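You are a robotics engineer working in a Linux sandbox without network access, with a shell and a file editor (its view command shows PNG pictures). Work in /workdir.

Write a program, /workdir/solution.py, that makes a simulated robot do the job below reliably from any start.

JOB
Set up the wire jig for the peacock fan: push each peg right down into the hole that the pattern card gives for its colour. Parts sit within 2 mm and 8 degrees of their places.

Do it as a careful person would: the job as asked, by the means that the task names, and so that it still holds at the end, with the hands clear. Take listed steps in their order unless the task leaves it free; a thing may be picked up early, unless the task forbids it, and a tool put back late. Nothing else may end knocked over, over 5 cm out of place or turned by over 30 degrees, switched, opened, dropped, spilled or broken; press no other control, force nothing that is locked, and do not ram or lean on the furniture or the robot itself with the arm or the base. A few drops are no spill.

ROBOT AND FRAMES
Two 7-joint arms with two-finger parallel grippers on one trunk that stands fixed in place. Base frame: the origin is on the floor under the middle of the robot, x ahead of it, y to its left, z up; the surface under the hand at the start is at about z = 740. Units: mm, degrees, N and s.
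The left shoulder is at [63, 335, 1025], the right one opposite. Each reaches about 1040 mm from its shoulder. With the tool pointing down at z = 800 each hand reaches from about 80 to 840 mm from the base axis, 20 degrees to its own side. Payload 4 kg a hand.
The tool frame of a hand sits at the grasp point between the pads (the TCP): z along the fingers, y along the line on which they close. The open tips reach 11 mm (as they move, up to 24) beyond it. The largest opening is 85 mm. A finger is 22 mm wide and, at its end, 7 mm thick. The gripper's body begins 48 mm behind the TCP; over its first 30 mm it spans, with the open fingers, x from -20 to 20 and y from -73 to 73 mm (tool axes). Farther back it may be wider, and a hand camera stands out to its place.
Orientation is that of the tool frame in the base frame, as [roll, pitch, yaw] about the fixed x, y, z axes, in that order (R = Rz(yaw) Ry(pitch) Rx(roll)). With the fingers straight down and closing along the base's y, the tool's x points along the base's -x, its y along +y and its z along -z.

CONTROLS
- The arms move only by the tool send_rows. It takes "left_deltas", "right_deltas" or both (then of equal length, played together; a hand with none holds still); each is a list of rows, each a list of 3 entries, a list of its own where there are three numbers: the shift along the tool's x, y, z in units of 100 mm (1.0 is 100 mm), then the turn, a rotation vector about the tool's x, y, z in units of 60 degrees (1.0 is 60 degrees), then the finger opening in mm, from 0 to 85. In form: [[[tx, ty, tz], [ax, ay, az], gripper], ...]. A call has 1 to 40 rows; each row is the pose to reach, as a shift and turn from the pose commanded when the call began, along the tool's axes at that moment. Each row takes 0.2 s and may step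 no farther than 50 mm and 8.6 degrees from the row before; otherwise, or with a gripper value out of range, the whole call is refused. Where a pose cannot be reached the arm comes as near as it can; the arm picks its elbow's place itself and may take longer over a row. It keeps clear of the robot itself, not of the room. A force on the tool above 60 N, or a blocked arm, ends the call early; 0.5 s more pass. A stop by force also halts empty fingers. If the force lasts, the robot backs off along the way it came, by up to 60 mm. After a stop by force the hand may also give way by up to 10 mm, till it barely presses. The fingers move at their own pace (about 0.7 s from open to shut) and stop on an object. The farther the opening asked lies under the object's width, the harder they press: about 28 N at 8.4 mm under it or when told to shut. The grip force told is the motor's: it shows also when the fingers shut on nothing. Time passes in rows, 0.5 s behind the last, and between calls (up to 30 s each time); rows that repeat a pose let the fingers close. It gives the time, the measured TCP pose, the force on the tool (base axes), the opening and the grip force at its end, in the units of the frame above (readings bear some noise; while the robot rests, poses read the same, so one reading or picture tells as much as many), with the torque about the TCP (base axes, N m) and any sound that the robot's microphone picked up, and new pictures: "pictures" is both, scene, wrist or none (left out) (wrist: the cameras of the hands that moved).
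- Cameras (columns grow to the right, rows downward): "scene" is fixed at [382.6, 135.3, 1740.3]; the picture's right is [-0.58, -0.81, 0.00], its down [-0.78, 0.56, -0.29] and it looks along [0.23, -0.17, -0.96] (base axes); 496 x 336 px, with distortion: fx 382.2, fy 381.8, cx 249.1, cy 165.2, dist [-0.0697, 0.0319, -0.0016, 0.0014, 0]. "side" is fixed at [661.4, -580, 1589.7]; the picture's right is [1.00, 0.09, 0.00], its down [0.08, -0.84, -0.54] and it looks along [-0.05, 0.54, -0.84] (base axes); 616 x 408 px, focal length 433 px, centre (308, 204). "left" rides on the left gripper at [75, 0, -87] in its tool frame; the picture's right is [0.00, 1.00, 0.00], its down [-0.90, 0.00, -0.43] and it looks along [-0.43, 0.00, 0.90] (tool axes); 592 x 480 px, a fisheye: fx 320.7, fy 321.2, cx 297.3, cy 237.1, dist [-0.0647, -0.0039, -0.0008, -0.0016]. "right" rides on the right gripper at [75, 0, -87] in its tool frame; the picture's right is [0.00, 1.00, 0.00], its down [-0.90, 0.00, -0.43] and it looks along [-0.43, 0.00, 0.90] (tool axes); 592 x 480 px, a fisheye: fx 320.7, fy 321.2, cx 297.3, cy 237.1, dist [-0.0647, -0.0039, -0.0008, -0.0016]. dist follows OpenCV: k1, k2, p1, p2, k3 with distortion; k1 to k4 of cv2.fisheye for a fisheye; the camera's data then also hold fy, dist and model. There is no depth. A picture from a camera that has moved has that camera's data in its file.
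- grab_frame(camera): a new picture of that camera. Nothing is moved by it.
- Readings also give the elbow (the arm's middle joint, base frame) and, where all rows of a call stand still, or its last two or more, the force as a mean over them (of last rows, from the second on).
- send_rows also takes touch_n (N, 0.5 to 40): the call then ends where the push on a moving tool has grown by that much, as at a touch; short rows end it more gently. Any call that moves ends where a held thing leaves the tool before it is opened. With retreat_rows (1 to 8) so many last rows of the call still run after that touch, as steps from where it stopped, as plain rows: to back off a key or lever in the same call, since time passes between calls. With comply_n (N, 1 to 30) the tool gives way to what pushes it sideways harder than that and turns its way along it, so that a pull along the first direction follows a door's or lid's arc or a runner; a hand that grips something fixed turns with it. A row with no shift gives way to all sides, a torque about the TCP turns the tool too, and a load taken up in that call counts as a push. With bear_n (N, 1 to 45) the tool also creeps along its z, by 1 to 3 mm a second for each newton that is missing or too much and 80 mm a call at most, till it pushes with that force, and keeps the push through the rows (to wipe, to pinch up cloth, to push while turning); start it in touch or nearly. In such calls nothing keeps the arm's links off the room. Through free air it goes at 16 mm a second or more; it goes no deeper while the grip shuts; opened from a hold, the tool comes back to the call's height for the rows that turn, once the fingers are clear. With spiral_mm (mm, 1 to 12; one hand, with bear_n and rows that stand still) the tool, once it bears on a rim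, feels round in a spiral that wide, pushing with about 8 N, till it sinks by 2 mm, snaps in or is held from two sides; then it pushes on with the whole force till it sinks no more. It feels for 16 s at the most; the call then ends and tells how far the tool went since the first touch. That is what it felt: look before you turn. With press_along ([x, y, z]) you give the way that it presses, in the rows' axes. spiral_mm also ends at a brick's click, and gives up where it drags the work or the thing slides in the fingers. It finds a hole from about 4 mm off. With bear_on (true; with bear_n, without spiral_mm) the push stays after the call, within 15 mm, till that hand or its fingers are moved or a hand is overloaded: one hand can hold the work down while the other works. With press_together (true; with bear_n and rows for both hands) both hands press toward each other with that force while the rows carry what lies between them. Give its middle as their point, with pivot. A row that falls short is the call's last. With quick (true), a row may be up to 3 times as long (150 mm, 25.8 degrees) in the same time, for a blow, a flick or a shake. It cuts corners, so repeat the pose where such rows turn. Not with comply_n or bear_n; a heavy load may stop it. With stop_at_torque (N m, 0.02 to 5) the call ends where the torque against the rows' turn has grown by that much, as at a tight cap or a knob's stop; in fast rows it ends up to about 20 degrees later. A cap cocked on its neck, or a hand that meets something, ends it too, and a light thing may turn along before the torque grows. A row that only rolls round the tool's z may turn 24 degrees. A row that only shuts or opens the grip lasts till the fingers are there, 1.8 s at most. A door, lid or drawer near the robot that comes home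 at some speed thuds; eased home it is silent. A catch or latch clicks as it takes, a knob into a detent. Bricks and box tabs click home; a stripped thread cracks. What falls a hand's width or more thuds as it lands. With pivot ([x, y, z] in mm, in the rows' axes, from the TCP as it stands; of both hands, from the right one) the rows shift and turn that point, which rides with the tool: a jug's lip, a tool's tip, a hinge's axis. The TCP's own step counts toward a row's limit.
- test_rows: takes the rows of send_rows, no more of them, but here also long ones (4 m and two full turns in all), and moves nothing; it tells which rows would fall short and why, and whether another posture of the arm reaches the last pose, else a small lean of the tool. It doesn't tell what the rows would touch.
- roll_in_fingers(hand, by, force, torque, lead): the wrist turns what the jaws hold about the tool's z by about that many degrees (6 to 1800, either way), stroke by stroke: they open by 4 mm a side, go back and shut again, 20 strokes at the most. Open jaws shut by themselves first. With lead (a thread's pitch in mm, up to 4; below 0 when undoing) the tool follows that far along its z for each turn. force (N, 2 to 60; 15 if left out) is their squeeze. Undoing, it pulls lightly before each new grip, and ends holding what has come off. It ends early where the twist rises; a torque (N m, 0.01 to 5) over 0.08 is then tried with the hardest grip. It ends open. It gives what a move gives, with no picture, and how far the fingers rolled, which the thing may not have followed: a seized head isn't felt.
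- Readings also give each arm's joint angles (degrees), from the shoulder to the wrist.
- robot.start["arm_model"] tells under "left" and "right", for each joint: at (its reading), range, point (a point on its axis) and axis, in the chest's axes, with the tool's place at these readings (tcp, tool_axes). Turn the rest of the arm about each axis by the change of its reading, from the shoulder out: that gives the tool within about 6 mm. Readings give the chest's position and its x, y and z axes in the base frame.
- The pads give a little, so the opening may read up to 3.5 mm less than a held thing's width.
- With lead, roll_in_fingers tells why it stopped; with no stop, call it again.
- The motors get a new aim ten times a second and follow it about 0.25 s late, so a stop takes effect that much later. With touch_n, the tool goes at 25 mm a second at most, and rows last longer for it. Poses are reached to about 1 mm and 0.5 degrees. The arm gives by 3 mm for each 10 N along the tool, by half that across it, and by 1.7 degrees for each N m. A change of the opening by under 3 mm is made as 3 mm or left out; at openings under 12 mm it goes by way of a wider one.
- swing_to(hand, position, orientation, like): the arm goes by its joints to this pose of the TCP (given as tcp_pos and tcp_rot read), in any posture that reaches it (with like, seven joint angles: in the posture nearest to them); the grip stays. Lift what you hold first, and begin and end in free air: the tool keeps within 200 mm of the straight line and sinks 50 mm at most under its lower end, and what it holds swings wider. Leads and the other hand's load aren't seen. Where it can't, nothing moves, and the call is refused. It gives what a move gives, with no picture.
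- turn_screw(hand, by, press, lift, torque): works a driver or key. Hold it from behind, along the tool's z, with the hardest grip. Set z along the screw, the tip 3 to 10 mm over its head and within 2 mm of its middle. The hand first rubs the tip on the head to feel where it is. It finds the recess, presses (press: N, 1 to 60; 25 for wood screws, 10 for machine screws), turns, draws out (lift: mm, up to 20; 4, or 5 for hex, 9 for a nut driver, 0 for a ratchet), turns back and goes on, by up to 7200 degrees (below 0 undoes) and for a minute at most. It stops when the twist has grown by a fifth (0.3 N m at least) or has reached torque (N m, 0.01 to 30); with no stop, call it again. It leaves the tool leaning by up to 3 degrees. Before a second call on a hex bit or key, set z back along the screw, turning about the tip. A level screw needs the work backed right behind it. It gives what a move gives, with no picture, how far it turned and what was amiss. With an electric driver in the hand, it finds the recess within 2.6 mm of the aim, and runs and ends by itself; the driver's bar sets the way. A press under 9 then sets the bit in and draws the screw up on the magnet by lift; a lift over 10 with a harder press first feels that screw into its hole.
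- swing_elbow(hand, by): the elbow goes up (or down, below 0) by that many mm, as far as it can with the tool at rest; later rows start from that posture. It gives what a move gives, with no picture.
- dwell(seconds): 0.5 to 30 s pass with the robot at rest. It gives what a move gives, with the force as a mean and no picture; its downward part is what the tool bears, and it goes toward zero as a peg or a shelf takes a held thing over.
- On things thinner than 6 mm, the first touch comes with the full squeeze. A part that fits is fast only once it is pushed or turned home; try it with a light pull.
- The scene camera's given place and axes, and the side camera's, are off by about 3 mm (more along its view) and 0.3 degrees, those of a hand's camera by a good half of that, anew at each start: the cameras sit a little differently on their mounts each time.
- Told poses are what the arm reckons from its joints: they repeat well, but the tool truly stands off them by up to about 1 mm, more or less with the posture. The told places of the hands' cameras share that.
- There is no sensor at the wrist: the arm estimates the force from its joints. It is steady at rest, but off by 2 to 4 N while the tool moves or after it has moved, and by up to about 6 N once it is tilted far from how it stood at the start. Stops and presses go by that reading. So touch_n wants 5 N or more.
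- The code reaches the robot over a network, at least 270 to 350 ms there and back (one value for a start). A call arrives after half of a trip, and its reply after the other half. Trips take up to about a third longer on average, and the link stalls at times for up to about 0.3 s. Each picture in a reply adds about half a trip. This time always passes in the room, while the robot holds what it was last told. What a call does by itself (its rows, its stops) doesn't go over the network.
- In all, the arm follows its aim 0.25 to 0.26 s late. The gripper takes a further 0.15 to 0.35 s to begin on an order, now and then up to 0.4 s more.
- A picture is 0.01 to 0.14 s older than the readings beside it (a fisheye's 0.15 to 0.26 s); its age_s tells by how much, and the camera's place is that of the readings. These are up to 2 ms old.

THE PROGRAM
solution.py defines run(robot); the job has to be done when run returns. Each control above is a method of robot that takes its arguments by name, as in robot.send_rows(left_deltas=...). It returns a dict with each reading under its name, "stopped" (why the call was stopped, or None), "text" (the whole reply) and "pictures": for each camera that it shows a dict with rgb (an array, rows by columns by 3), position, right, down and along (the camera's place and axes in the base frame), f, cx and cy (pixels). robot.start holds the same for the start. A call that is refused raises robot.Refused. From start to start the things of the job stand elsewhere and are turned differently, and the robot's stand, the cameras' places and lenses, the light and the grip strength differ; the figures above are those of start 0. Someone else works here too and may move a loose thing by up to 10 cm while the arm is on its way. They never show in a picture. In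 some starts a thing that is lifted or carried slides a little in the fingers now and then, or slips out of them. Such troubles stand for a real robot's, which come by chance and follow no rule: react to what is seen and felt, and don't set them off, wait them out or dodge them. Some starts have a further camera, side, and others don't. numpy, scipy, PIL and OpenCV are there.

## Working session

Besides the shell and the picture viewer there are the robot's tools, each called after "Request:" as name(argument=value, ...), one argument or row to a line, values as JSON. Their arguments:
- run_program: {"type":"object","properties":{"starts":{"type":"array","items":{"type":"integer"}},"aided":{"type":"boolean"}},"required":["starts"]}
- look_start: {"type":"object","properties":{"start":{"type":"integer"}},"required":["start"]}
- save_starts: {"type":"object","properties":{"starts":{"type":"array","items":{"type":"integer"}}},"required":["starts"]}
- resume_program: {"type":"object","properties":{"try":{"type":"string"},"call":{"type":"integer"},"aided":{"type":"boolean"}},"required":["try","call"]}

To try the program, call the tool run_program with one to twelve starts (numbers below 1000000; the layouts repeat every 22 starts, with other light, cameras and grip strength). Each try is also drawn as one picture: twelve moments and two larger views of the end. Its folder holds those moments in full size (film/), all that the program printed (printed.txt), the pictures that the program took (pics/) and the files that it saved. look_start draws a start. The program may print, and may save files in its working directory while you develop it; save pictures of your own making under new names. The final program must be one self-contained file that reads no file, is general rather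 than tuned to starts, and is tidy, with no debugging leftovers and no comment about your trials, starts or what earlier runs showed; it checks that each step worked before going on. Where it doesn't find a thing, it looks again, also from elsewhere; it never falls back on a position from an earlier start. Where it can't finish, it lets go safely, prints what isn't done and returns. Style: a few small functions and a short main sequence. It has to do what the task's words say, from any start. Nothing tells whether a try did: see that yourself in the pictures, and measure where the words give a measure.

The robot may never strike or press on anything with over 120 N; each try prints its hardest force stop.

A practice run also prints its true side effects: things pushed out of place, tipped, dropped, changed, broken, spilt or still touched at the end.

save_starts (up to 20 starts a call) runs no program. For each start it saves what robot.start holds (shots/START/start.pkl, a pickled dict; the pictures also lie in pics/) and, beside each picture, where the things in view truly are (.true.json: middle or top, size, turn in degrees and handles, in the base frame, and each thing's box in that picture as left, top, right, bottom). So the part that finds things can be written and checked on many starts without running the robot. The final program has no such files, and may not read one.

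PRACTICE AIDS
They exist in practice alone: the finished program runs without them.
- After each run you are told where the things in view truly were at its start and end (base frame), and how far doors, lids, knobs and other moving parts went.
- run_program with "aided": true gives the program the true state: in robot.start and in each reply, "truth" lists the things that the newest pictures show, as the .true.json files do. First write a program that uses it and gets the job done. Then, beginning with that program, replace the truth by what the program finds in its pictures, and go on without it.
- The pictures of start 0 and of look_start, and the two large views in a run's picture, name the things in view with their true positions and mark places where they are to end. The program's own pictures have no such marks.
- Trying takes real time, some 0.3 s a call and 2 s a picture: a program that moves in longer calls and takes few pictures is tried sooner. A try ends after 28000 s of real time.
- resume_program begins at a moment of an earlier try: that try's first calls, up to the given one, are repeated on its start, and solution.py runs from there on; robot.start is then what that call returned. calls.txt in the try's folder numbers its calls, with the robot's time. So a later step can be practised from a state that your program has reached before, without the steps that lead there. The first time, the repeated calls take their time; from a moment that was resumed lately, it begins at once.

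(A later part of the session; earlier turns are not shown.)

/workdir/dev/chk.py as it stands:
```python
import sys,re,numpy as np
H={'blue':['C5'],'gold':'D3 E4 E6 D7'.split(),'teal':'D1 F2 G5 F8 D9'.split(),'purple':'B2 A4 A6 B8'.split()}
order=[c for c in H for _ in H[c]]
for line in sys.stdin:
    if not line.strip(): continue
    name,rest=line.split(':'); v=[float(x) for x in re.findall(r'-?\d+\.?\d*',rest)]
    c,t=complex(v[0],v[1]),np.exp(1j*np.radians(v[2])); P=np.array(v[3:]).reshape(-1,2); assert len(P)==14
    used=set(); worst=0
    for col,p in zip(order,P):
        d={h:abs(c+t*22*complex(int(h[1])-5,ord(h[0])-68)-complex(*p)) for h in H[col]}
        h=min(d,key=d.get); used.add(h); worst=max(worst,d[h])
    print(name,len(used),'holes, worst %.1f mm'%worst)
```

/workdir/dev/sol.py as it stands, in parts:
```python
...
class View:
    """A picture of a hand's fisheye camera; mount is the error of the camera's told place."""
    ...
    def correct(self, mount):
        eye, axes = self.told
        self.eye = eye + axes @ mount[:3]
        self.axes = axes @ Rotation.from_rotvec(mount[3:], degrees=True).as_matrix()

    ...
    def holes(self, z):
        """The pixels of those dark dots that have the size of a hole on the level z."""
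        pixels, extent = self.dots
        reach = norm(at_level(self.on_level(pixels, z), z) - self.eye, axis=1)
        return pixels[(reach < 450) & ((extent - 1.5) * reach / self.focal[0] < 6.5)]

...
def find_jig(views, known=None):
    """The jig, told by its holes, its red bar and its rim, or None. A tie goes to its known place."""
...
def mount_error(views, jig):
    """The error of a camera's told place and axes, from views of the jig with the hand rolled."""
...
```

Request:
run_program(
  starts=[54,56,57,58,59,60,61,62,63,64,66,67],
  aided=false,
)

```text
start 54: the program ran to its end; ended at 779 s after 458 calls; force stops 0; side effects: none; picture: runs/015_start54/film.png
truly, at the start (base frame, mm): wire jig middle [635.0, -65.0, 747.0], turned -90.0 degrees; jig peg middle [621.0, 171.0, 762.0], turned 90.0 degrees; jig peg middle [547.0, 274.0, 756.0], turned 123.0 degrees; jig peg middle [676.0, 119.0, 762.0], turned 90.0 degrees; jig peg middle [624.0, -415.0, 747.0], turned -176.0 degrees; jig peg middle [541.0, -296.0, 756.0], turned 87.0 degrees; jig peg middle [566.0, 119.0, 762.0], turned 90.0 degrees; jig peg middle [723.0, 253.0, 756.0], turned -165.0 degrees; jig peg middle [690.0, -263.0, 762.0], turned 90.0 degrees; jig peg middle [635.0, -315.0, 762.0], turned 90.0 degrees; jig peg middle [580.0, -367.0, 762.0], turned 90.0 degrees; jig peg middle [676.0, 171.0, 762.0], turned 90.0 degrees; jig peg middle [652.0, 272.0, 756.0], turned 46.0 degrees; jig peg middle [563.0, -226.0, 756.0], turned 144.0 degrees; jig peg middle [727.0, -373.0, 756.0], turned -29.0 degrees; peg block middle [621.0, 171.0, 748.0], turned -90.0 degrees
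truly, at the end (base frame, mm): wire jig middle [635.0, -65.0, 747.0], turned -90.0 degrees; jig peg middle [613.0, -65.0, 760.0], turned 67.0 degrees; jig peg middle [635.0, -21.0, 760.0], turned 116.0 degrees; jig peg middle [657.0, -43.0, 760.0], turned 83.0 degrees; jig peg middle [657.0, -87.0, 760.0], turned -28.0 degrees; jig peg middle [635.0, -109.0, 760.0], turned 103.0 degrees; jig peg middle [679.0, 1.0, 760.0], turned 82.0 degrees; jig peg middle [635.0, 23.0, 760.0], turned 173.0 degrees; jig peg middle [701.0, -65.0, 760.0], turned 104.0 degrees; jig peg middle [635.0, -153.0, 760.0], turned 105.0 degrees; jig peg middle [679.0, -131.0, 760.0], turned 105.0 degrees; jig peg middle [569.0, -43.0, 760.0], turned 67.0 degrees; jig peg middle [591.0, 1.0, 760.0], turned 24.0 degrees; jig peg middle [591.0, -131.0, 760.0], turned 151.0 degrees; jig peg middle [569.0, -87.0, 760.0], turned -14.0 degrees; teal t-shirt middle [577.0, 480.0, 766.0], its own corners (two of the hem, then the upper outer ends) [[554.0, 535.0, 746.0], [601.0, 510.0, 742.0], [543.0, 471.0, 741.0], [723.0, 482.0, 747.0]], the middle of its top edge [615.0, 441.0, 742.0], 20% lying open
Done: all 14 pegs are set.

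start 56: the program ran to its end; ended at 1005 s after 535 calls; force stops 0; side effects: none; picture: runs/015_start56/film.png
truly, at the start (base frame, mm): wire jig middle [658.0, 28.0, 747.0], turned -79.0 degrees; jig peg middle [675.0, 276.0, 762.0], turned 93.0 degrees; jig peg middle [617.0, 325.0, 762.0], turned 93.0 degrees; jig peg middle [740.0, 164.0, 747.0], turned -174.0 degrees; jig peg middle [685.0, -267.0, 762.0], turned 90.0 degrees; jig peg middle [630.0, -215.0, 762.0], turned 90.0 degrees; jig peg middle [623.0, 221.0, 762.0], turned 93.0 degrees; jig peg middle [730.0, 391.0, 751.0], turned 4.0 degrees; jig peg middle [740.0, -163.0, 762.0], turned 90.0 degrees; jig peg middle [685.0, -215.0, 762.0], turned 90.0 degrees; jig peg middle [630.0, -267.0, 762.0], turned 90.0 degrees; jig peg middle [730.0, 279.0, 762.0], turned 93.0 degrees; jig peg middle [653.0, 376.0, 756.0], turned -156.0 degrees; jig peg middle [587.0, -141.0, 748.0], turned 81.0 degrees; jig peg middle [756.0, -306.0, 756.0], turned 70.0 degrees; peg block middle [685.0, -215.0, 748.0], turned -90.0 degrees
truly, at the end (base frame, mm): wire jig middle [658.0, 28.0, 747.0], turned -79.0 degrees; jig peg middle [637.0, 24.0, 760.0], turned 70.0 degrees; jig peg middle [650.0, 71.0, 760.0], turned 71.0 degrees; jig peg middle [676.0, 54.0, 760.0], turned -16.0 degrees; jig peg middle [684.0, 11.0, 760.0], turned 112.0 degrees; jig peg middle [667.0, -15.0, 760.0], turned 108.0 degrees; jig peg middle [689.0, 101.0, 760.0], turned 86.0 degrees; jig peg middle [641.0, 115.0, 760.0], turned -19.0 degrees; jig peg middle [723.0, 41.0, 760.0], turned 105.0 degrees; jig peg middle [714.0, -28.0, 760.0], turned 105.0 degrees; jig peg middle [675.0, -58.0, 760.0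], turned 105.0 degrees; jig peg middle [589.0, 37.0, 760.0], turned 70.0 degrees; jig peg middle [602.0, 84.0, 760.0], turned 174.0 degrees; jig peg middle [598.0, -6.0, 760.0], turned -124.0 degrees; jig peg middle [628.0, -45.0, 760.0], turned 96.0 degrees; small basket middle [593.0, -490.0, 770.0], turned -90.0 degrees
Done: all 14 pegs are set.

start 57: the program ran to its end; ended at 1157 s after 648 calls; force stops 0; side effects: none; picture: runs/015_start57/film.png
truly, at the start (base frame, mm): wire jig middle [635.0, 35.0, 747.0], turned -90.0 degrees; jig peg middle [631.0, 317.0, 762.0], turned 88.0 degrees; jig peg middle [578.0, 371.0, 762.0], turned 88.0 degrees; jig peg middle [726.0, 245.0, 747.0], turned -93.0 degrees; jig peg middle [634.0, -251.0, 762.0], turned 96.0 degrees; jig peg middle [574.0, -205.0, 762.0], turned 96.0 degrees; jig peg middle [574.0, 267.0, 762.0], turned 88.0 degrees; jig peg middle [688.0, 366.0, 762.0], turned 88.0 degrees; jig peg middle [678.0, -142.0, 762.0], turned 96.0 degrees; jig peg middle [629.0, -199.0, 762.0], turned 96.0 degrees; jig peg middle [579.0, -257.0, 762.0], turned 96.0 degrees; jig peg middle [733.0, 332.0, 748.0], turned -87.0 degrees; jig peg middle [633.0, 369.0, 762.0], turned 88.0 degrees; jig peg middle [569.0, -153.0, 762.0], turned 96.0 degrees; jig peg middle [765.0, -308.0, 748.0], turned -129.0 degrees; peg block middle [631.0, 317.0, 748.0], turned -92.0 degrees
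truly, at the end (base frame, mm): wire jig middle [635.0, 35.0, 747.0], turned -90.0 degrees; jig peg middle [613.0, 35.0, 760.0], turned 57.0 degrees; jig peg middle [635.0, 79.0, 760.0], turned 58.0 degrees; jig peg middle [657.0, 57.0, 760.0], turned 1.0 degrees; jig peg middle [657.0, 13.0, 760.0], turned 118.0 degrees; jig peg middle [635.0, -9.0, 760.0], turned 111.0 degrees; jig peg middle [679.0, 101.0, 760.0], turned 73.0 degrees; jig peg middle [635.0, 123.0, 760.0], turned 72.0 degrees; jig peg middle [635.0, -53.0, 760.0], turned 111.0 degrees; jig peg middle [679.0, -31.0, 760.0], turned 111.0 degrees; jig peg middle [701.0, 35.0, 760.0], turned -133.0 degrees; jig peg middle [569.0, 57.0, 760.0], turned 36.0 degrees; jig peg middle [591.0, 101.0, 760.0], turned 65.0 degrees; jig peg middle [591.0, -31.0, 760.0], turned 104.0 degrees; jig peg middle [569.0, 13.0, 760.0], turned -56.0 degrees; small basket middle [543.0, -490.0, 770.0], turned -90.0 degrees
Looking again: the peg slipped out.
Looking again: the peg slipped out.
Looking again: the peg slipped out.
Done: all 14 pegs are set.

start 58: the program ran to its end; ended at 971 s after 529 calls; force stops 0; side effects: none; picture: runs/015_start58/film.png
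truly, at the start (base frame, mm): wire jig middle [709.0, -63.0, 747.0], turned 98.0 degrees; jig peg middle [682.0, 176.0, 762.0], turned 90.0 degrees; jig peg middle [574.0, 197.0, 747.0], turned -89.0 degrees; jig peg middle [737.0, 124.0, 762.0], turned 90.0 degrees; jig peg middle [687.0, -364.0, 762.0], turned 88.0 degrees; jig peg middle [634.0, -310.0, 762.0], turned 88.0 degrees; jig peg middle [627.0, 123.0, 762.0], turned 90.0 degrees; jig peg middle [722.0, 296.0, 751.0], turned 179.0 degrees; jig peg middle [746.0, -262.0, 762.0], turned 88.0 degrees; jig peg middle [689.0, -312.0, 762.0], turned 88.0 degrees; jig peg middle [632.0, -361.0, 762.0], turned 88.0 degrees; jig peg middle [737.0, 176.0, 762.0], turned 90.0 degrees; jig peg middle [681.0, 228.0, 762.0], turned 90.0 degrees; jig peg middle [636.0, -258.0, 762.0], turned 88.0 degrees; jig peg middle [770.0, -404.0, 756.0], turned 86.0 degrees; small basket middle [593.0, -590.0, 770.0], turned -90.0 degrees
truly, at the end (base frame, mm): wire jig middle [709.0, -63.0, 747.0], turned 98.0 degrees; jig peg middle [731.0, -60.0, 760.0], turned 75.0 degrees; jig peg middle [684.0, -44.0, 760.0], turned 51.0 degrees; jig peg middle [703.0, -19.0, 760.0], turned 74.0 degrees; jig peg middle [690.0, -87.0, 760.0], turned 87.0 degrees; jig peg middle [715.0, -106.0, 760.0], turned 108.0 degrees; jig peg middle [697.0, 24.0, 760.0], turned 91.0 degrees; jig peg middle [656.0, -4.0, 760.0], turned 105.0 degrees; jig peg middle [644.0, -72.0, 760.0], turned 103.0 degrees; jig peg middle [675.0, -134.0, 760.0], turned 102.0 degrees; jig peg middle [722.0, -150.0, 760.0], turned 103.0 degrees; jig peg middle [772.0, -32.0, 760.0], turned 89.0 degrees; jig peg middle [743.0, 9.0, 760.0], turned 75.0 degrees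; jig peg middle [762.0, -122.0, 760.0], turned 95.0 degrees; jig peg middle [778.0, -75.0, 760.0], turned 139.0 degrees; teal t-shirt middle [627.0, 481.0, 766.0], its own corners (two of the hem, then the upper outer ends) [[604.0, 536.0, 746.0], [651.0, 510.0, 742.0], [593.0, 471.0, 741.0], [773.0, 482.0, 747.0]], the middle of its top edge [665.0, 441.0, 742.0], 20% lying open
Done: all 14 pegs are set.

start 59: the program ran to its end; ended at 867 s after 516 calls; force stops 0; side effects: none; picture: runs/015_start59/film.png
truly, at the start (base frame, mm): wire jig middle [654.0, -25.0, 747.0], turned -15.0 degrees; jig peg middle [676.0, 253.0, 762.0], turned 93.0 degrees; jig peg middle [618.0, 302.0, 762.0], turned 93.0 degrees; jig peg middle [774.0, 147.0, 756.0], turned -76.0 degrees; jig peg middle [685.0, -317.0, 762.0], turned 90.0 degrees; jig peg middle [595.0, -296.0, 756.0], turned -19.0 degrees; jig peg middle [617.0, 145.0, 756.0], turned 147.0 degrees; jig peg middle [778.0, 254.0, 756.0], turned 124.0 degrees; jig peg middle [740.0, -213.0, 762.0], turned 90.0 degrees; jig peg middle [685.0, -265.0, 762.0], turned 90.0 degrees; jig peg middle [630.0, -317.0, 762.0], turned 90.0 degrees; jig peg middle [731.0, 256.0, 762.0], turned 93.0 degrees; jig peg middle [673.0, 305.0, 762.0], turned 93.0 degrees; jig peg middle [635.0, -163.0, 748.0], turned -178.0 degrees; jig peg middle [740.0, -317.0, 762.0], turned 90.0 degrees; peg block middle [676.0, 253.0, 748.0], turned -87.0 degrees
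truly, at the end (base frame, mm): wire jig middle [654.0, -25.0, 747.0], turned -15.0 degrees; jig peg middle [649.0, -47.0, 760.0], turned 71.0 degrees; jig peg middle [681.0, -10.0, 760.0], turned 63.0 degrees; jig peg middle [638.0, 1.0, 760.0], turned -91.0 degrees; jig peg middle [697.0, -36.0, 760.0], turned 60.0 degrees; jig peg middle [612.0, -14.0, 760.0], turned 11.0 degrees; jig peg middle [671.0, 39.0, 760.0], turned 162.0 degrees; jig peg middle [729.0, 1.0, 760.0], turned 109.0 degrees; jig peg middle [601.0, 34.0, 760.0], turned 119.0 degrees; jig peg middle [569.0, -3.0, 760.0], turned 112.0 degrees; jig peg middle [739.0, -47.0, 760.0], turned 113.0 degrees; jig peg middle [659.0, -95.0, 760.0], turned 63.0 degrees; jig peg middle [706.0, -84.0, 760.0], turned 64.0 degrees; jig peg middle [579.0, -51.0, 760.0], turned 55.0 degrees; jig peg middle [616.0, -83.0, 760.0], turned 112.0 degrees; small basket middle [593.0, -540.0, 770.0], turned -90.0 degrees
Looking again: the gold peg is no longer where it was.
Looking again: the purple peg did not go into B2.
Done: all 14 pegs are set.

start 60: the program ran to its end; ended at 817 s after 453 calls; force stops 0; side effects: none; picture: runs/015_start60/film.png
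truly, at the start (base frame, mm): wire jig middle [714.0, -75.0, 747.0], turned -70.0 degrees; jig peg middle [730.0, 211.0, 762.0], turned 95.0 degrees; jig peg middle [670.0, 257.0, 762.0], turned 95.0 degrees; jig peg middle [704.0, 96.0, 756.0], turned 178.0 degrees; jig peg middle [735.0, -367.0, 762.0], turned 90.0 degrees; jig peg middle [680.0, -315.0, 762.0], turned 90.0 degrees; jig peg middle [680.0, 154.0, 762.0], turned 95.0 degrees; jig peg middle [780.0, 268.0, 762.0], turned 95.0 degrees; jig peg middle [790.0, -263.0, 762.0], turned 90.0 degrees; jig peg middle [735.0, -315.0, 762.0], turned 90.0 degrees; jig peg middle [680.0, -367.0, 762.0], turned 90.0 degrees; jig peg middle [785.0, 216.0, 762.0], turned 95.0 degrees; jig peg middle [725.0, 263.0, 762.0], turned 95.0 degrees; jig peg middle [680.0, -263.0, 762.0], turned 90.0 degrees; jig peg middle [856.0, -347.0, 748.0], turned -86.0 degrees; peg block middle [730.0, 211.0, 748.0], turned -85.0 degrees
truly, at the end (base frame, mm): wire jig middle [714.0, -75.0, 747.0], turned -70.0 degrees; jig peg middle [694.0, -83.0, 760.0], turned 73.0 degrees; jig peg middle [698.0, -34.0, 760.0], turned 73.0 degrees; jig peg middle [727.0, -47.0, 760.0], turned 171.0 degrees; jig peg middle [742.0, -88.0, 760.0], turned 121.0 degrees; jig peg middle [729.0, -116.0, 760.0], turned 105.0 degrees; jig peg middle [732.0, 2.0, 760.0], turned 80.0 degrees; jig peg middle [683.0, 8.0, 760.0], turned 73.0 degrees; jig peg middle [776.0, -52.0, 760.0], turned 104.0 degrees; jig peg middle [778.0, -122.0, 760.0], turned 105.0 degrees; jig peg middle [745.0, -157.0, 760.0], turned 105.0 degrees; jig peg middle [645.0, -77.0, 760.0], turned 64.0 degrees; jig peg middle [649.0, -28.0, 760.0], turned 73.0 degrees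; jig peg middle [695.0, -152.0, 760.0], turned 97.0 degrees; jig peg middle [660.0, -118.0, 760.0], turned -85.0 degrees; teal t-shirt middle [677.0, 480.0, 766.0], its own corners (two of the hem, then the upper outer ends) [[654.0, 535.0, 746.0], [701.0, 510.0, 742.0], [643.0, 471.0, 741.0], [823.0, 482.0, 747.0]], the middle of its top edge [715.0, 441.0, 742.0], 20% lying open
Done: all 14 pegs are set.

start 61: the program ran to its end; ended at 1190 s after 654 calls; force stops 0; side effects: none; picture: runs/015_start61/film.png
truly, at the start (base frame, mm): wire jig middle [685.0, -15.0, 747.0], turned -90.0 degrees; jig peg middle [676.0, 219.0, 762.0], turned 86.0 degrees; jig peg middle [561.0, 281.0, 747.0], turned -94.0 degrees; jig peg middle [727.0, 164.0, 762.0], turned 86.0 degrees; jig peg middle [685.0, -317.0, 762.0], turned 90.0 degrees; jig peg middle [630.0, -265.0, 762.0], turned 90.0 degrees; jig peg middle [618.0, 171.0, 762.0], turned 86.0 degrees; jig peg middle [711.0, 359.0, 751.0], turned -5.0 degrees; jig peg middle [732.0, -164.0, 751.0], turned -180.0 degrees; jig peg middle [685.0, -265.0, 762.0], turned 90.0 degrees; jig peg middle [554.0, -296.0, 751.0], turned 86.0 degrees; jig peg middle [776.0, 215.0, 756.0], turned -90.0 degrees; jig peg middle [679.0, 271.0, 762.0], turned 86.0 degrees; jig peg middle [620.0, -163.0, 748.0], turned -178.0 degrees; jig peg middle [732.0, -357.0, 756.0], turned 109.0 degrees; peg block middle [685.0, -265.0, 748.0], turned -90.0 degrees
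truly, at the end (base frame, mm): wire jig middle [683.0, -14.0, 747.0], turned -89.0 degrees; jig peg middle [661.0, -14.0, 760.0], turned 64.0 degrees; jig peg middle [705.0, 8.0, 760.0], turned 123.0 degrees; jig peg middle [683.0, 30.0, 760.0], turned 79.0 degrees; jig peg middle [706.0, -36.0, 760.0], turned 112.0 degrees; jig peg middle [684.0, -58.0, 760.0], turned 105.0 degrees; jig peg middle [727.0, 52.0, 760.0], turned 79.0 degrees; jig peg middle [683.0, 74.0, 760.0], turned -85.0 degrees; jig peg middle [749.0, -13.0, 760.0], turned 121.0 degrees; jig peg middle [728.0, -79.0, 760.0], turned 105.0 degrees; jig peg middle [684.0, -102.0, 760.0], turned -101.0 degrees; jig peg middle [617.0, 7.0, 760.0], turned -113.0 degrees; jig peg middle [639.0, 51.0, 760.0], turned 72.0 degrees; jig peg middle [617.0, -37.0, 760.0], turned 54.0 degrees; jig peg middle [640.0, -81.0, 760.0], turned 134.0 degrees; small basket middle [593.0, -540.0, 770.0], turned -90.0 degrees
Looking again: the fingers missed the teal peg.
Looking again: the peg slipped out.
Done: all 14 pegs are set.

start 62: the program ran to its end; ended at 1113 s after 609 calls; force stops 0; side effects: none; picture: runs/015_start62/film.png
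truly, at the start (base frame, mm): wire jig middle [685.0, -15.0, 747.0], turned -90.0 degrees; jig peg middle [708.0, 239.0, 762.0], turned 94.0 degrees; jig peg middle [597.0, 308.0, 747.0], turned -81.0 degrees; jig peg middle [766.0, 192.0, 762.0], turned 94.0 degrees; jig peg middle [687.0, -332.0, 762.0], turned 94.0 degrees; jig peg middle [629.0, -285.0, 762.0], turned 94.0 degrees; jig peg middle [654.0, 120.0, 751.0], turned 6.0 degrees; jig peg middle [759.0, 295.0, 762.0], turned 94.0 degrees; jig peg middle [797.0, -226.0, 751.0], turned 92.0 degrees; jig peg middle [683.0, -280.0, 762.0], turned 94.0 degrees; jig peg middle [567.0, -347.0, 751.0], turned -84.0 degrees; jig peg middle [762.0, 243.0, 762.0], turned 94.0 degrees; jig peg middle [704.0, 291.0, 762.0], turned 94.0 degrees; jig peg middle [625.0, -233.0, 762.0], turned 94.0 degrees; jig peg middle [776.0, -388.0, 748.0], turned -171.0 degrees; peg block middle [708.0, 239.0, 748.0], turned -86.0 degrees
truly, at the end (base frame, mm): wire jig middle [685.0, -15.0, 747.0], turned -90.0 degrees; jig peg middle [663.0, -14.0, 760.0], turned 72.0 degrees; jig peg middle [707.0, 8.0, 760.0], turned -2.0 degrees; jig peg middle [685.0, 29.0, 760.0], turned 87.0 degrees; jig peg middle [707.0, -36.0, 760.0], turned 118.0 degrees; jig peg middle [685.0, -59.0, 760.0], turned 108.0 degrees; jig peg middle [685.0, 73.0, 760.0], turned 4.0 degrees; jig peg middle [729.0, 51.0, 760.0], turned 72.0 degrees; jig peg middle [751.0, -14.0, 760.0], turned 108.0 degrees; jig peg middle [729.0, -80.0, 760.0], turned 108.0 degrees; jig peg middle [685.0, -103.0, 760.0], turned 175.0 degrees; jig peg middle [619.0, 7.0, 760.0], turned 72.0 degrees; jig peg middle [641.0, 51.0, 760.0], turned 79.0 degrees; jig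 peg middle [641.0, -81.0, 760.0], turned 109.0 degrees; jig peg middle [619.0, -37.0, 760.0], turned -78.0 degrees; small basket middle [593.0, -540.0, 770.0], turned -90.0 degrees
Done: all 14 pegs are set.

start 63: the program ran to its end; ended at 1089 s after 612 calls; force stops 0; side effects: none; picture: runs/015_start63/film.png
truly, at the start (base frame, mm): wire jig middle [635.0, -115.0, 747.0], turned -90.0 degrees; jig peg middle [635.0, 135.0, 762.0], turned 90.0 degrees; jig peg middle [541.0, 164.0, 756.0], turned -43.0 degrees; jig peg middle [726.0, 74.0, 756.0], turned 35.0 degrees; jig peg middle [649.0, -453.0, 756.0], turned -54.0 degrees; jig peg middle [580.0, -365.0, 762.0], turned 90.0 degrees; jig peg middle [561.0, 26.0, 751.0], turned 3.0 degrees; jig peg middle [765.0, 168.0, 751.0], turned 82.0 degrees; jig peg middle [690.0, -313.0, 762.0], turned 90.0 degrees; jig peg middle [635.0, -365.0, 762.0], turned 90.0 degrees; jig peg middle [513.0, -441.0, 751.0], turned 87.0 degrees; jig peg middle [690.0, 135.0, 762.0], turned 90.0 degrees; jig peg middle [612.0, 240.0, 748.0], turned -1.0 degrees; jig peg middle [580.0, -313.0, 762.0], turned 90.0 degrees; jig peg middle [758.0, -384.0, 748.0], turned 89.0 degrees; peg block middle [635.0, 135.0, 748.0], turned -90.0 degrees
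truly, at the end (base frame, mm): wire jig middle [635.0, -115.0, 747.0], turned -90.0 degrees; jig peg middle [613.0, -115.0, 760.0], turned 75.0 degrees; jig peg middle [635.0, -71.0, 760.0], turned -59.0 degrees; jig peg middle [657.0, -93.0, 760.0], turned 20.0 degrees; jig peg middle [657.0, -137.0, 760.0], turned -32.0 degrees; jig peg middle [635.0, -159.0, 760.0], turned 105.0 degrees; jig peg middle [679.0, -49.0, 760.0], turned 10.0 degrees; jig peg middle [635.0, -27.0, 760.0], turned 153.0 degrees; jig peg middle [635.0, -203.0, 760.0], turned 98.0 degrees; jig peg middle [679.0, -181.0, 760.0], turned 105.0 degrees; jig peg middle [701.0, -115.0, 760.0], turned -53.0 degrees; jig peg middle [591.0, -49.0, 760.0], turned 67.0 degrees; jig peg middle [569.0, -93.0, 760.0], turned -123.0 degrees; jig peg middle [591.0, -181.0, 760.0], turned 105.0 degrees; jig peg middle [569.0, -137.0, 760.0], turned 146.0 degrees; teal t-shirt middle [577.0, 431.0, 766.0], its own corners (two of the hem, then the upper outer ends) [[554.0, 486.0, 746.0], [601.0, 460.0, 742.0], [543.0, 421.0, 741.0], [723.0, 432.0, 747.0]], the middle of its top edge [615.0, 391.0, 742.0], 20% lying open
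Done: all 14 pegs are set.

start 64: the program ran to its end; ended at 1252 s after 688 calls; force stops 0; side effects: none; picture: runs/015_start64/film.png
truly, at the start (base frame, mm): wire jig middle [685.0, -15.0, 747.0], turned -90.0 degrees; jig peg middle [685.0, 235.0, 762.0], turned 90.0 degrees; jig peg middle [618.0, 327.0, 756.0], turned 137.0 degrees; jig peg middle [765.0, 143.0, 756.0], turned -123.0 degrees; jig peg middle [704.0, -333.0, 762.0], turned 107.0 degrees; jig peg middle [636.0, -298.0, 762.0], turned 107.0 degrees; jig peg middle [603.0, 138.0, 751.0], turned 3.0 degrees; jig peg middle [802.0, 345.0, 751.0], turned -94.0 degrees; jig peg middle [724.0, -157.0, 751.0], turned -172.0 degrees; jig peg middle [689.0, -283.0, 762.0], turned 107.0 degrees; jig peg middle [568.0, -354.0, 751.0], turned 107.0 degrees; jig peg middle [740.0, 235.0, 762.0], turned 90.0 degrees; jig peg middle [698.0, 360.0, 748.0], turned 176.0 degrees; jig peg middle [583.0, -311.0, 749.0], turned -59.0 degrees; jig peg middle [753.0, -375.0, 748.0], turned -163.0 degrees; teal t-shirt middle [627.0, 530.0, 766.0], its own corners (two of the hem, then the upper outer ends) [[604.0, 585.0, 746.0], [651.0, 560.0, 742.0], [593.0, 521.0, 741.0], [773.0, 532.0, 747.0]], the middle of its top edge [665.0, 491.0, 742.0], 20% lying open
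truly, at the end (base frame, mm): wire jig middle [684.0, -17.0, 747.0], turned -91.0 degrees; jig peg middle [662.0, -17.0, 760.0], turned 67.0 degrees; jig peg middle [685.0, 27.0, 760.0], turned 113.0 degrees; jig peg middle [706.0, 5.0, 760.0], turned -139.0 degrees; jig peg middle [706.0, -39.0, 760.0], turned 128.0 degrees; jig peg middle [683.0, -61.0, 760.0], turned 127.0 degrees; jig peg middle [729.0, 48.0, 760.0], turned 58.0 degrees; jig peg middle [685.0, 71.0, 760.0], turned -162.0 degrees; jig peg middle [750.0, -18.0, 760.0], turned 118.0 degrees; jig peg middle [727.0, -84.0, 760.0], turned 121.0 degrees; jig peg middle [683.0, -105.0, 760.0], turned -49.0 degrees; jig peg middle [640.0, 50.0, 760.0], turned 75.0 degrees; jig peg middle [618.0, 6.0, 760.0], turned 139.0 degrees; jig peg middle [639.0, -82.0, 760.0], turned 95.0 degrees; jig peg middle [617.0, -38.0, 760.0], turned -60.0 degrees; small basket middle [593.0, -540.0, 770.0], turned -90.0 degrees
Done: all 14 pegs are set.

start 66: the program ran to its end; ended at 931 s after 521 calls; force stops 0; side effects: none; picture: runs/015_start66/film.png
truly, at the start (base frame, mm): wire jig middle [685.0, -15.0, 747.0], turned -90.0 degrees; jig peg middle [717.0, 250.0, 762.0], turned 102.0 degrees; jig peg middle [595.0, 251.0, 756.0], turned -127.0 degrees; jig peg middle [731.0, 148.0, 756.0], turned -116.0 degrees; jig peg middle [683.0, -316.0, 762.0], turned 90.0 degrees; jig peg middle [628.0, -264.0, 762.0], turned 90.0 degrees; jig peg middle [616.0, 145.0, 756.0], turned 138.0 degrees; jig peg middle [760.0, 312.0, 762.0], turned 102.0 degrees; jig peg middle [762.0, -159.0, 751.0], turned -179.0 degrees; jig peg middle [683.0, -264.0, 762.0], turned 90.0 degrees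; jig peg middle [632.0, -389.0, 751.0], turned -179.0 degrees; jig peg middle [771.0, 261.0, 762.0], turned 102.0 degrees; jig peg middle [706.0, 301.0, 762.0], turned 102.0 degrees; jig peg middle [628.0, -212.0, 762.0], turned 90.0 degrees; jig peg middle [743.0, -355.0, 756.0], turned 139.0 degrees; peg block middle [717.0, 250.0, 748.0], turned -78.0 degrees
truly, at the end (base frame, mm): wire jig middle [685.0, -15.0, 747.0], turned -90.0 degrees; jig peg middle [663.0, -15.0, 760.0], turned 79.0 degrees; jig peg middle [685.0, 29.0, 760.0], turned -141.0 degrees; jig peg middle [707.0, 7.0, 760.0], turned -124.0 degrees; jig peg middle [707.0, -37.0, 760.0], turned 112.0 degrees; jig peg middle [685.0, -59.0, 760.0], turned 104.0 degrees; jig peg middle [729.0, 51.0, 760.0], turned 138.0 degrees; jig peg middle [685.0, 73.0, 760.0], turned 78.0 degrees; jig peg middle [751.0, -15.0, 760.0], turned 119.0 degrees; jig peg middle [729.0, -81.0, 760.0], turned 105.0 degrees; jig peg middle [685.0, -103.0, 760.0], turned -102.0 degrees; jig peg middle [619.0, 7.0, 760.0], turned 79.0 degrees; jig peg middle [641.0, 51.0, 760.0], turned 79.0 degrees; jig peg middle [641.0, -81.0, 760.0], turned 98.0 degrees; jig peg middle [619.0, -37.0, 760.0], turned 169.0 degrees; small basket middle [593.0, -540.0, 770.0], turned -90.0 degrees
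Looking again: the peg slipped out.
Done: all 14 pegs are set.

start 67: the program ran to its end; ended at 1317 s after 725 calls; force stops 0; side effects: none; picture: runs/015_start67/film.png
truly, at the start (base frame, mm): wire jig middle [643.0, -73.0, 747.0], turned -179.0 degrees; jig peg middle [633.0, 170.0, 762.0], turned 85.0 degrees; jig peg middle [574.0, 272.0, 756.0], turned -134.0 degrees; jig peg middle [747.0, 111.0, 747.0], turned 87.0 degrees; jig peg middle [618.0, -405.0, 756.0], turned -34.0 degrees; jig peg middle [580.0, -315.0, 762.0], turned 90.0 degrees; jig peg middle [574.0, 124.0, 762.0], turned 85.0 degrees; jig peg middle [711.0, 278.0, 751.0], turned 175.0 degrees; jig peg middle [705.0, -187.0, 751.0], turned 180.0 degrees; jig peg middle [635.0, -315.0, 762.0], turned 90.0 degrees; jig peg middle [525.0, -380.0, 751.0], turned -93.0 degrees; jig peg middle [688.0, 166.0, 762.0], turned 85.0 degrees; jig peg middle [644.0, 277.0, 756.0], turned -29.0 degrees; jig peg middle [544.0, -263.0, 756.0], turned 107.0 degrees; jig peg middle [690.0, -367.0, 762.0], turned 90.0 degrees; peg block middle [635.0, -315.0, 748.0], turned -90.0 degrees
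truly, at the end (base frame, mm): wire jig middle [643.0, -73.0, 747.0], turned -179.0 degrees; jig peg middle [643.0, -51.0, 760.0], turned 70.0 degrees; jig peg middle [687.0, -73.0, 760.0], turned -73.0 degrees; jig peg middle [599.0, -74.0, 760.0], turned 38.0 degrees; jig peg middle [621.0, -95.0, 760.0], turned -27.0 degrees; jig peg middle [665.0, -95.0, 760.0], turned 112.0 degrees; jig peg middle [731.0, -72.0, 760.0], turned 77.0 degrees; jig peg middle [710.0, -116.0, 760.0], turned 38.0 degrees; jig peg middle [555.0, -74.0, 760.0], turned 144.0 degrees; jig peg middle [644.0, -139.0, 760.0], turned 105.0 degrees; jig peg middle [578.0, -118.0, 760.0], turned -146.0 degrees; jig peg middle [664.0, -7.0, 760.0], turned 154.0 degrees; jig peg middle [708.0, -28.0, 760.0], turned -43.0 degrees; jig peg middle [620.0, -7.0, 760.0], turned 129.0 degrees; jig peg middle [576.0, -30.0, 760.0], turned 120.0 degrees; teal t-shirt middle [577.0, 481.0, 766.0], its own corners (two of the hem, then the upper outer ends) [[554.0, 536.0, 746.0], [601.0, 510.0, 742.0], [543.0, 471.0, 741.0], [723.0, 482.0, 747.0]], the middle of its top edge [615.0, 441.0, 742.0], 20% lying open
Looking again: the peg slipped out.
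Looking again: the purple peg did not go into A4.
Done: all 14 pegs are set.
```

```bash
cd /workdir && cmp solution.py dev/sol.py && echo "solution.py is the clean build" && python3 dev/chk.py <<'E'
54: 635 -65 -90  613 -65 635 -21 657 -43 657 -87 635 -109 679 1 635 23 701 -65 635 -153 679 -131 569 -43 591 1 591 -131 569 -87
56: 658 28 -79  637 24 650 71 676 54 684 11 667 -15 689 101 641 115 723 41 714 -28 675 -58 589 37 602 84 598 -6 628 -45
57: 635 35 -90  613 35 635 79 657 57 657 13 635 -9 679 101 635 123 635 -53 679 -31 701 35 569 57 591 101 591 -31 569 13
58: 709 -63 98  731 -60 684 -44 703 -19 690 -87 715 -106 697 24 656 -4 644 -72 675 -134 722 -150 772 -32 743 9 762 -122 778 -75
59: 654 -25 -15  649 -47 681 -10 638 1 697 -36 612 -14 671 39 729 1 601 34 569 -3 739 -47 659 -95 706 -84 579 -51 616 -83
60: 714 -75 -70  694 -83 698 -34 727 -47 742 -88 729 -116 732 2 683 8 776 -52 778 -122 745 -157 645 -77 649 -28 695 -152 660 -118
61: 683 -14 -89  661 -14 705 8 683 30 706 -36 684 -58 727 52 683 74 749 -13 728 -79 684 -102 617 7 639 51 617 -37 640 -81
62: 685 -15 -90  663 -14 707 8 685 29 707 -36 685 -59 685 73 729 51 751 -14 729 -80 685 -103 619 7 641 51 641 -81 619 -37
63: 635 -115 -90  613 -115 635 -71 657 -93 657 -137 635 -159 679 -49 635 -27 635 -203 679 -181 701 -115 591 -49 569 -93 591 -181 569 -137
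64: 684 -17 -91  662 -17 685 27 706 5 706 -39 683 -61 729 48 685 71 750 -18 727 -84 683 -105 640 50 618 6 639 -82 617 -38
66: 685 -15 -90  663 -15 685 29 707 7 707 -37 685 -59 729 51 685 73 751 -15 729 -81 685 -103 619 7 641 51 641 -81 619 -37
67: 643 -73 -179  643 -51 687 -73 599 -74 621 -95 665 -95 731 -72 710 -116 555 -74 644 -139 578 -118 664 -7 708 -28 620 -7 576 -30
E
ls runs/015_start67 runs/015_start67/film; for s in 54 56 57 58 59 60 61 62 63 64 66 67; do echo "-- $s"; cat runs/015_start$s/printed.txt; done; head -5 runs/015_start67/calls.txt
```

```text
solution.py is the clean build
54 14 holes, worst 0.0 mm
56 14 holes, worst 0.7 mm
57 14 holes, worst 0.0 mm
58 14 holes, worst 0.9 mm
59 14 holes, worst 1.0 mm
60 14 holes, worst 1.1 mm
61 14 holes, worst 1.5 mm
62 14 holes, worst 1.0 mm
63 14 holes, worst 0.0 mm
64 14 holes, worst 1.2 mm
66 14 holes, worst 0.0 mm
67 14 holes, worst 0.8 mm
runs/015_start67:
calls.txt
film
film.png
pics
printed.txt
solution.py

runs/015_start67/film:
00_0s.png
01_46s.png
02_97s.png
03_138s.png
04_221s.png
05_309s.png
06_475s.png
07_655s.png
08_810s.png
09_948s.png
10_1166s.png
11_1317s.png
-- 54
Done: all 14 pegs are set.
-- 56
Done: all 14 pegs are set.
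-- 57
Looking again: the peg slipped out.
Looking again: the peg slipped out.
Looking again: the peg slipped out.
Done: all 14 pegs are set.
-- 58
Done: all 14 pegs are set.
-- 59
Looking again: the gold peg is no longer where it was.
Looking again: the purple peg did not go into B2.
Done: all 14 pegs are set.
-- 60
Done: all 14 pegs are set.
-- 61
Looking again: the fingers missed the teal peg.
Looking again: the peg slipped out.
Done: all 14 pegs are set.
-- 62
Done: all 14 pegs are set.
-- 63
Done: all 14 pegs are set.
-- 64
Done: all 14 pegs are set.
-- 66
Looking again: the peg slipped out.
Done: all 14 pegs are set.
-- 67
Looking again: the peg slipped out.
Looking again: the purple peg did not go into A4.
Done: all 14 pegs are set.
1 8.2 s swing_to
2 16.5 s swing_to
3 20.3 s send_rows
4 20.6 s grab_frame
5 24.5 s send_rows
```

View /workdir/runs/015_start67/film.png

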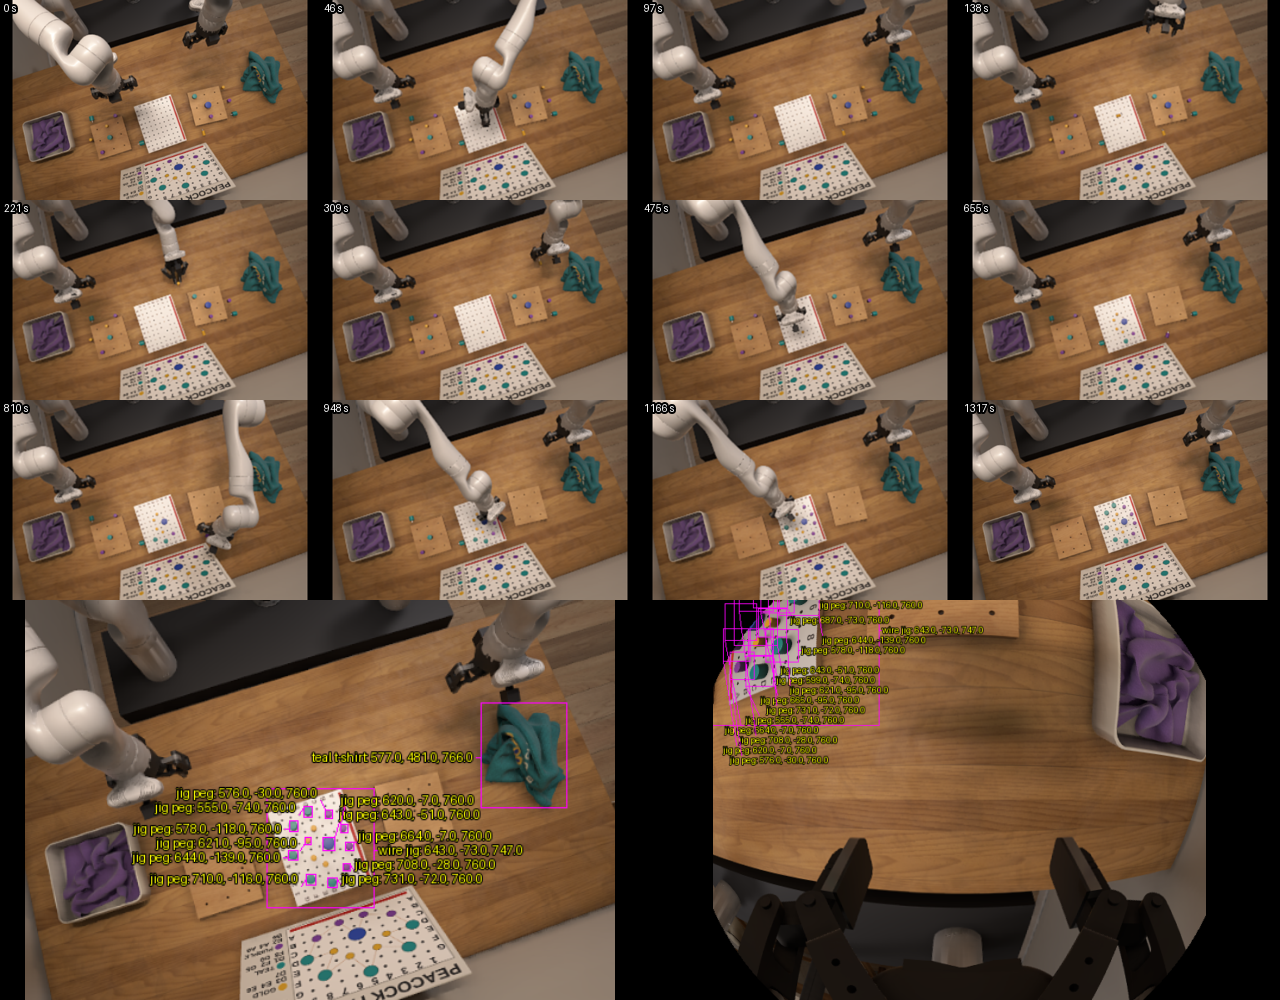

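View /workdir/runs/015_start59/film.png

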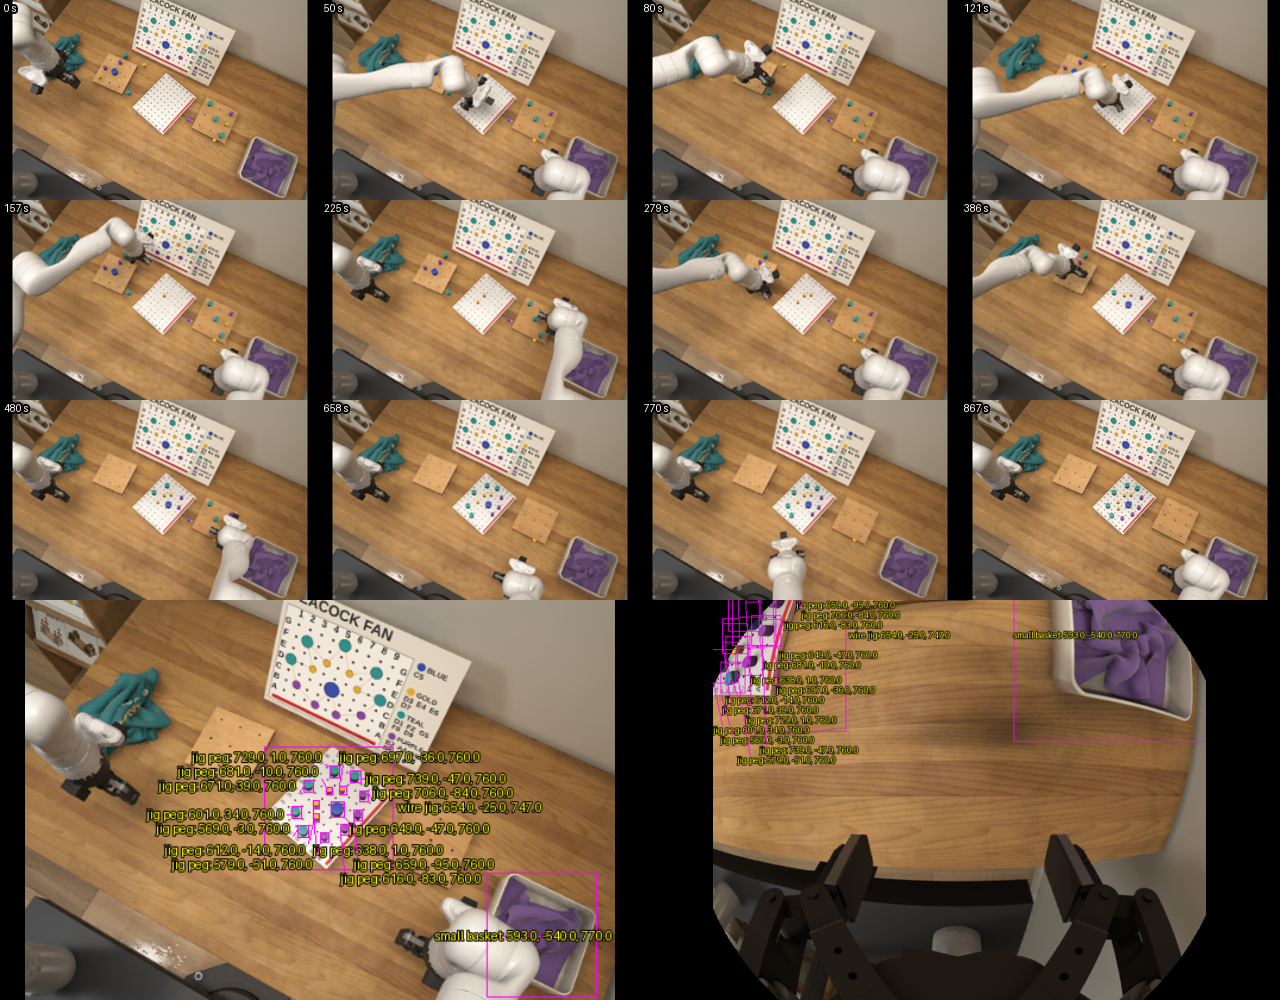

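```bash
cd /workdir && ls runs/015_start64/pics | head -8; ls runs/015_start64/pics | wc -l; ls dev; cat runs/015_start64/pics/$(ls runs/015_start64/pics | grep json | sed -n 8p); echo; sed -n 1,60p dev/t_slip.py
```

```text
000_left.json
000_left.png
000_right.json
000_right.png
000_scene.json
000_scene.png
000_side.json
000_side.png
284
build.sh
card.py
chk.py
col.py
col2.py
col3.py
data.py
dbg.sh
ed.py
geo.py
handgeo.py
kin.py
lg.sh
logm.py
mont.py
pv.py
rv.py
sol.py
stands.py
survey.py
t_b.py
t_cal.py
t_card.py
t_card0.py
t_col.py
t_depth.py
t_drop.py
t_drop2.py
t_edge.py
t_err.py
t_far.py
t_fin.py
t_g.py
t_j.py
t_j2.py
t_mis.py
t_miss.py
t_mrg.py
t_mrg2.py
t_off.py
t_peg.py
t_pin.py
t_pin2.py
t_plan.py
t_pnp.py
t_sets.py
t_show.py
t_show2.py
t_slip.py
t_st.py
t_sv.py
t_top.py
t_wall.py
truth.py
vis.py
x0.py
z_debug.py
z_stress.py
zoom.py
{"position": [691.2, 59.8, 992.9], "right": [0.5558, -0.7975, 0.2349], "down": [-0.8196, -0.4782, 0.3155], "along": [-0.1393, -0.3679, -0.9194], "f": 320.7, "cx": 297.3, "cy": 237.1, "fy": 321.2, "dist": [-0.0647, -0.0039, -0.0008, -0.0016], "model": "fisheye", "age_s": 0.182}
import sys,re,glob,numpy as np
for d in sorted(sum((glob.glob(f'/workdir/runs/{a}*') for a in sys.argv[1:]),[])):
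    L=open(d+'/log.txt').read().split('\n'); col=None; before=[]; 
    for i,l in enumerate(L):
        m=re.search(r'> take \w+ +([a-z]+)\[',l)
        if m: col=m.group(1)
        if "left the tool" in l and col:
            m=re.search(r'(\[[-\d., ]+\]) (\S+/\S+/\S+)',l); pos=np.array(eval(m.group(1)))
            got=[]
            for k in L[i:i+90]:
                mm=re.search(r'(?:\]\s+|< examine )'+col+r'(\[.*?\])ax(\[.*?\])',k)
                if mm: got.append(np.array(eval(mm.group(1))))
            got.sort(key=lambda p:np.linalg.norm((p-pos)[:2]))
            print(d[14:],col,pos,m.group(2),'->',got[0] if got else None, round(np.linalg.norm((got[0]-pos)[:2])) if got else '')
```

```bash
cd /workdir && cat > dev/t_track.py <<'E'
import sys,glob,json,numpy as np,cv2
sys.path.insert(0,'/workdir/dev')
import sol as S
def load(p):
    d=json.load(open(p[:-4]+'.json')); d['rgb']=cv2.imread(p)[...,::-1]; return d
for run in sys.argv[1:]:
    print('==',run)
    T={int(l.split()[0]):l.split()[1] for l in open(f'/workdir/runs/{run}/calls.txt') if l[0].isdigit()}
    for side in ('left','right'):
        ps=sorted(glob.glob(f'/workdir/runs/{run}/pics/*_{side}.png'))
        vs=[(p,S.View(load(p),np.zeros(6))) for p in ps[1:]]
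        js=[(p,v,S.find_jig([v])) for p,v in vs]
        js=[x for x in js if x[2]]
        m=S.mount_error([v for _,v,_ in js[:5]],js[0][2])
        for p,v,j in js:
            v.correct(m); j=S.find_jig([v],j)
            if j and len(v.holes(754))>35: print(side,p.split('/')[-1],'%.1f %.1f %.1f'%(j.centre.real,j.centre.imag,np.angle(j.turn,deg=True)))
E
timeout 500 python3 dev/t_track.py 015_start64 015_start61 | awk '/==/{print;next}{print}' | sort -s -k1,1 >/dev/null; timeout 500 python3 dev/t_track.py 015_start64 | sort -k2,2 | awk '{printf "%s %s %s %s | ", $2,$3,$4,$5; if(NR%3==0)print ""}'
```

```text
015_left.png 684.9 -13.8 -89.8 | 015_start64    | 018_left.png 684.8 -13.6 -89.8 | 
020_left.png 684.7 -13.7 -89.8 | 023_left.png 684.8 -13.5 -89.8 | 027_right.png 684.0 -14.1 -89.6 | 
029_right.png 684.3 -13.9 -89.7 | 032_right.png 684.3 -14.0 -89.7 | 034_right.png 684.2 -13.7 -89.7 | 
043_left.png 685.2 -13.6 -89.8 | 054_right.png 683.7 -14.0 -89.7 | 062_left.png 685.4 -14.4 -89.8 | 
075_left.png 684.4 -13.8 -89.8 | 088_left.png 684.5 -13.9 -89.8 | 090_left.png 684.7 -14.3 -89.8 | 
092_left.png 684.7 -13.2 -89.8 | 095_left.png 684.8 -14.5 -89.8 | 104_left.png 684.3 -13.7 -89.8 | 
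116_left.png 684.4 -13.8 -89.9 | 120_right.png 682.5 -14.0 -89.7 | 122_right.png 682.9 -15.0 -89.8 | 
124_right.png 682.6 -14.4 -89.7 | 133_right.png 684.2 -14.3 -89.7 | 147_right.png 684.0 -14.1 -89.7 | 
149_right.png 682.3 -14.8 -89.8 | 152_right.png 682.9 -14.9 -89.7 | 154_right.png 682.5 -14.4 -89.7 | 
163_right.png 684.1 -14.2 -89.7 | 175_right.png 684.0 -14.5 -89.7 | 179_left.png 685.2 -15.0 -89.7 | 
181_left.png 684.7 -14.4 -89.8 | 183_left.png 684.7 -15.1 -89.9 | 192_left.png 684.4 -13.7 -89.8 | 
203_left.png 684.6 -13.6 -89.8 | 205_left.png 684.8 -15.4 -89.8 | 207_left.png 684.9 -13.7 -89.8 | 
209_left.png 684.3 -15.2 -89.8 | 218_left.png 684.3 -13.8 -89.8 | 229_left.png 684.5 -13.8 -89.8 | 
231_left.png 685.0 -14.2 -89.8 | 233_left.png 684.7 -13.4 -89.8 | 236_left.png 684.8 -13.5 -89.8 | 
273_left.png 684.9 -14.0 -89.8 | 275_left.png 684.9 -13.0 -89.8 | 277_left.png 684.8 -14.1 -89.8 | 
285_left.png 684.2 -13.2 -89.8 | 296_left.png 684.6 -14.0 -89.8 | 341_left.png 684.6 -14.7 -89.8 | 
343_left.png 684.7 -13.1 -89.8 | 345_left.png 684.3 -13.7 -89.8 | 354_left.png 684.7 -13.6 -89.8 | 
365_left.png 684.5 -13.6 -89.8 | 407_left.png 684.9 -13.9 -89.8 | 410_left.png 684.6 -13.3 -89.8 | 
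412_left.png 685.2 -14.0 -89.8 | 420_left.png 684.6 -13.7 -89.8 | 430_left.png 684.6 -14.1 -89.8 | 
434_right.png 682.7 -14.6 -89.6 | 436_right.png 683.1 -14.9 -89.7 | 438_right.png 682.1 -13.6 -89.6 | 
446_right.png 684.0 -14.2 -89.7 | 459_right.png 684.0 -14.5 -89.7 | 465_right.png 682.1 -14.2 -89.7 | 
505_right.png 683.5 -13.3 -89.6 | 507_right.png 683.8 -12.9 -89.6 | 509_right.png 683.9 -13.4 -89.7 | 
517_right.png 684.1 -14.1 -89.7 | 528_right.png 683.7 -14.5 -89.7 | 532_right.png 682.5 -14.1 -89.7 | 
571_right.png 683.6 -13.3 -89.6 | 573_right.png 683.6 -13.1 -89.7 | 575_right.png 684.1 -13.3 -89.6 | 
584_right.png 684.2 -14.3 -89.7 | 594_right.png 683.6 -14.1 -89.7 | 596_right.png 683.2 -14.9 -89.7 | 
598_right.png 683.4 -14.6 -89.7 | 600_right.png 683.5 -14.3 -89.7 | 637_right.png 683.7 -13.5 -89.7 | 
639_right.png 684.0 -13.2 -89.7 | 641_right.png 683.6 -12.9 -89.6 | 649_right.png 683.8 -13.9 -89.7 | 
662_right.png 682.6 -16.9 -90.6 | 704_right.png 682.0 -16.0 -90.5 | 706_right.png 682.7 -15.6 -90.6 | 
708_right.png 682.4 -15.9 -90.5 | 716_right.png 682.8 -16.6 -90.6 | 726_right.png 682.6 -16.1 -90.5 | 
733_left.png 683.5 -16.2 -90.7 | 743_right.png 682.2 -16.0 -90.5 | 
```

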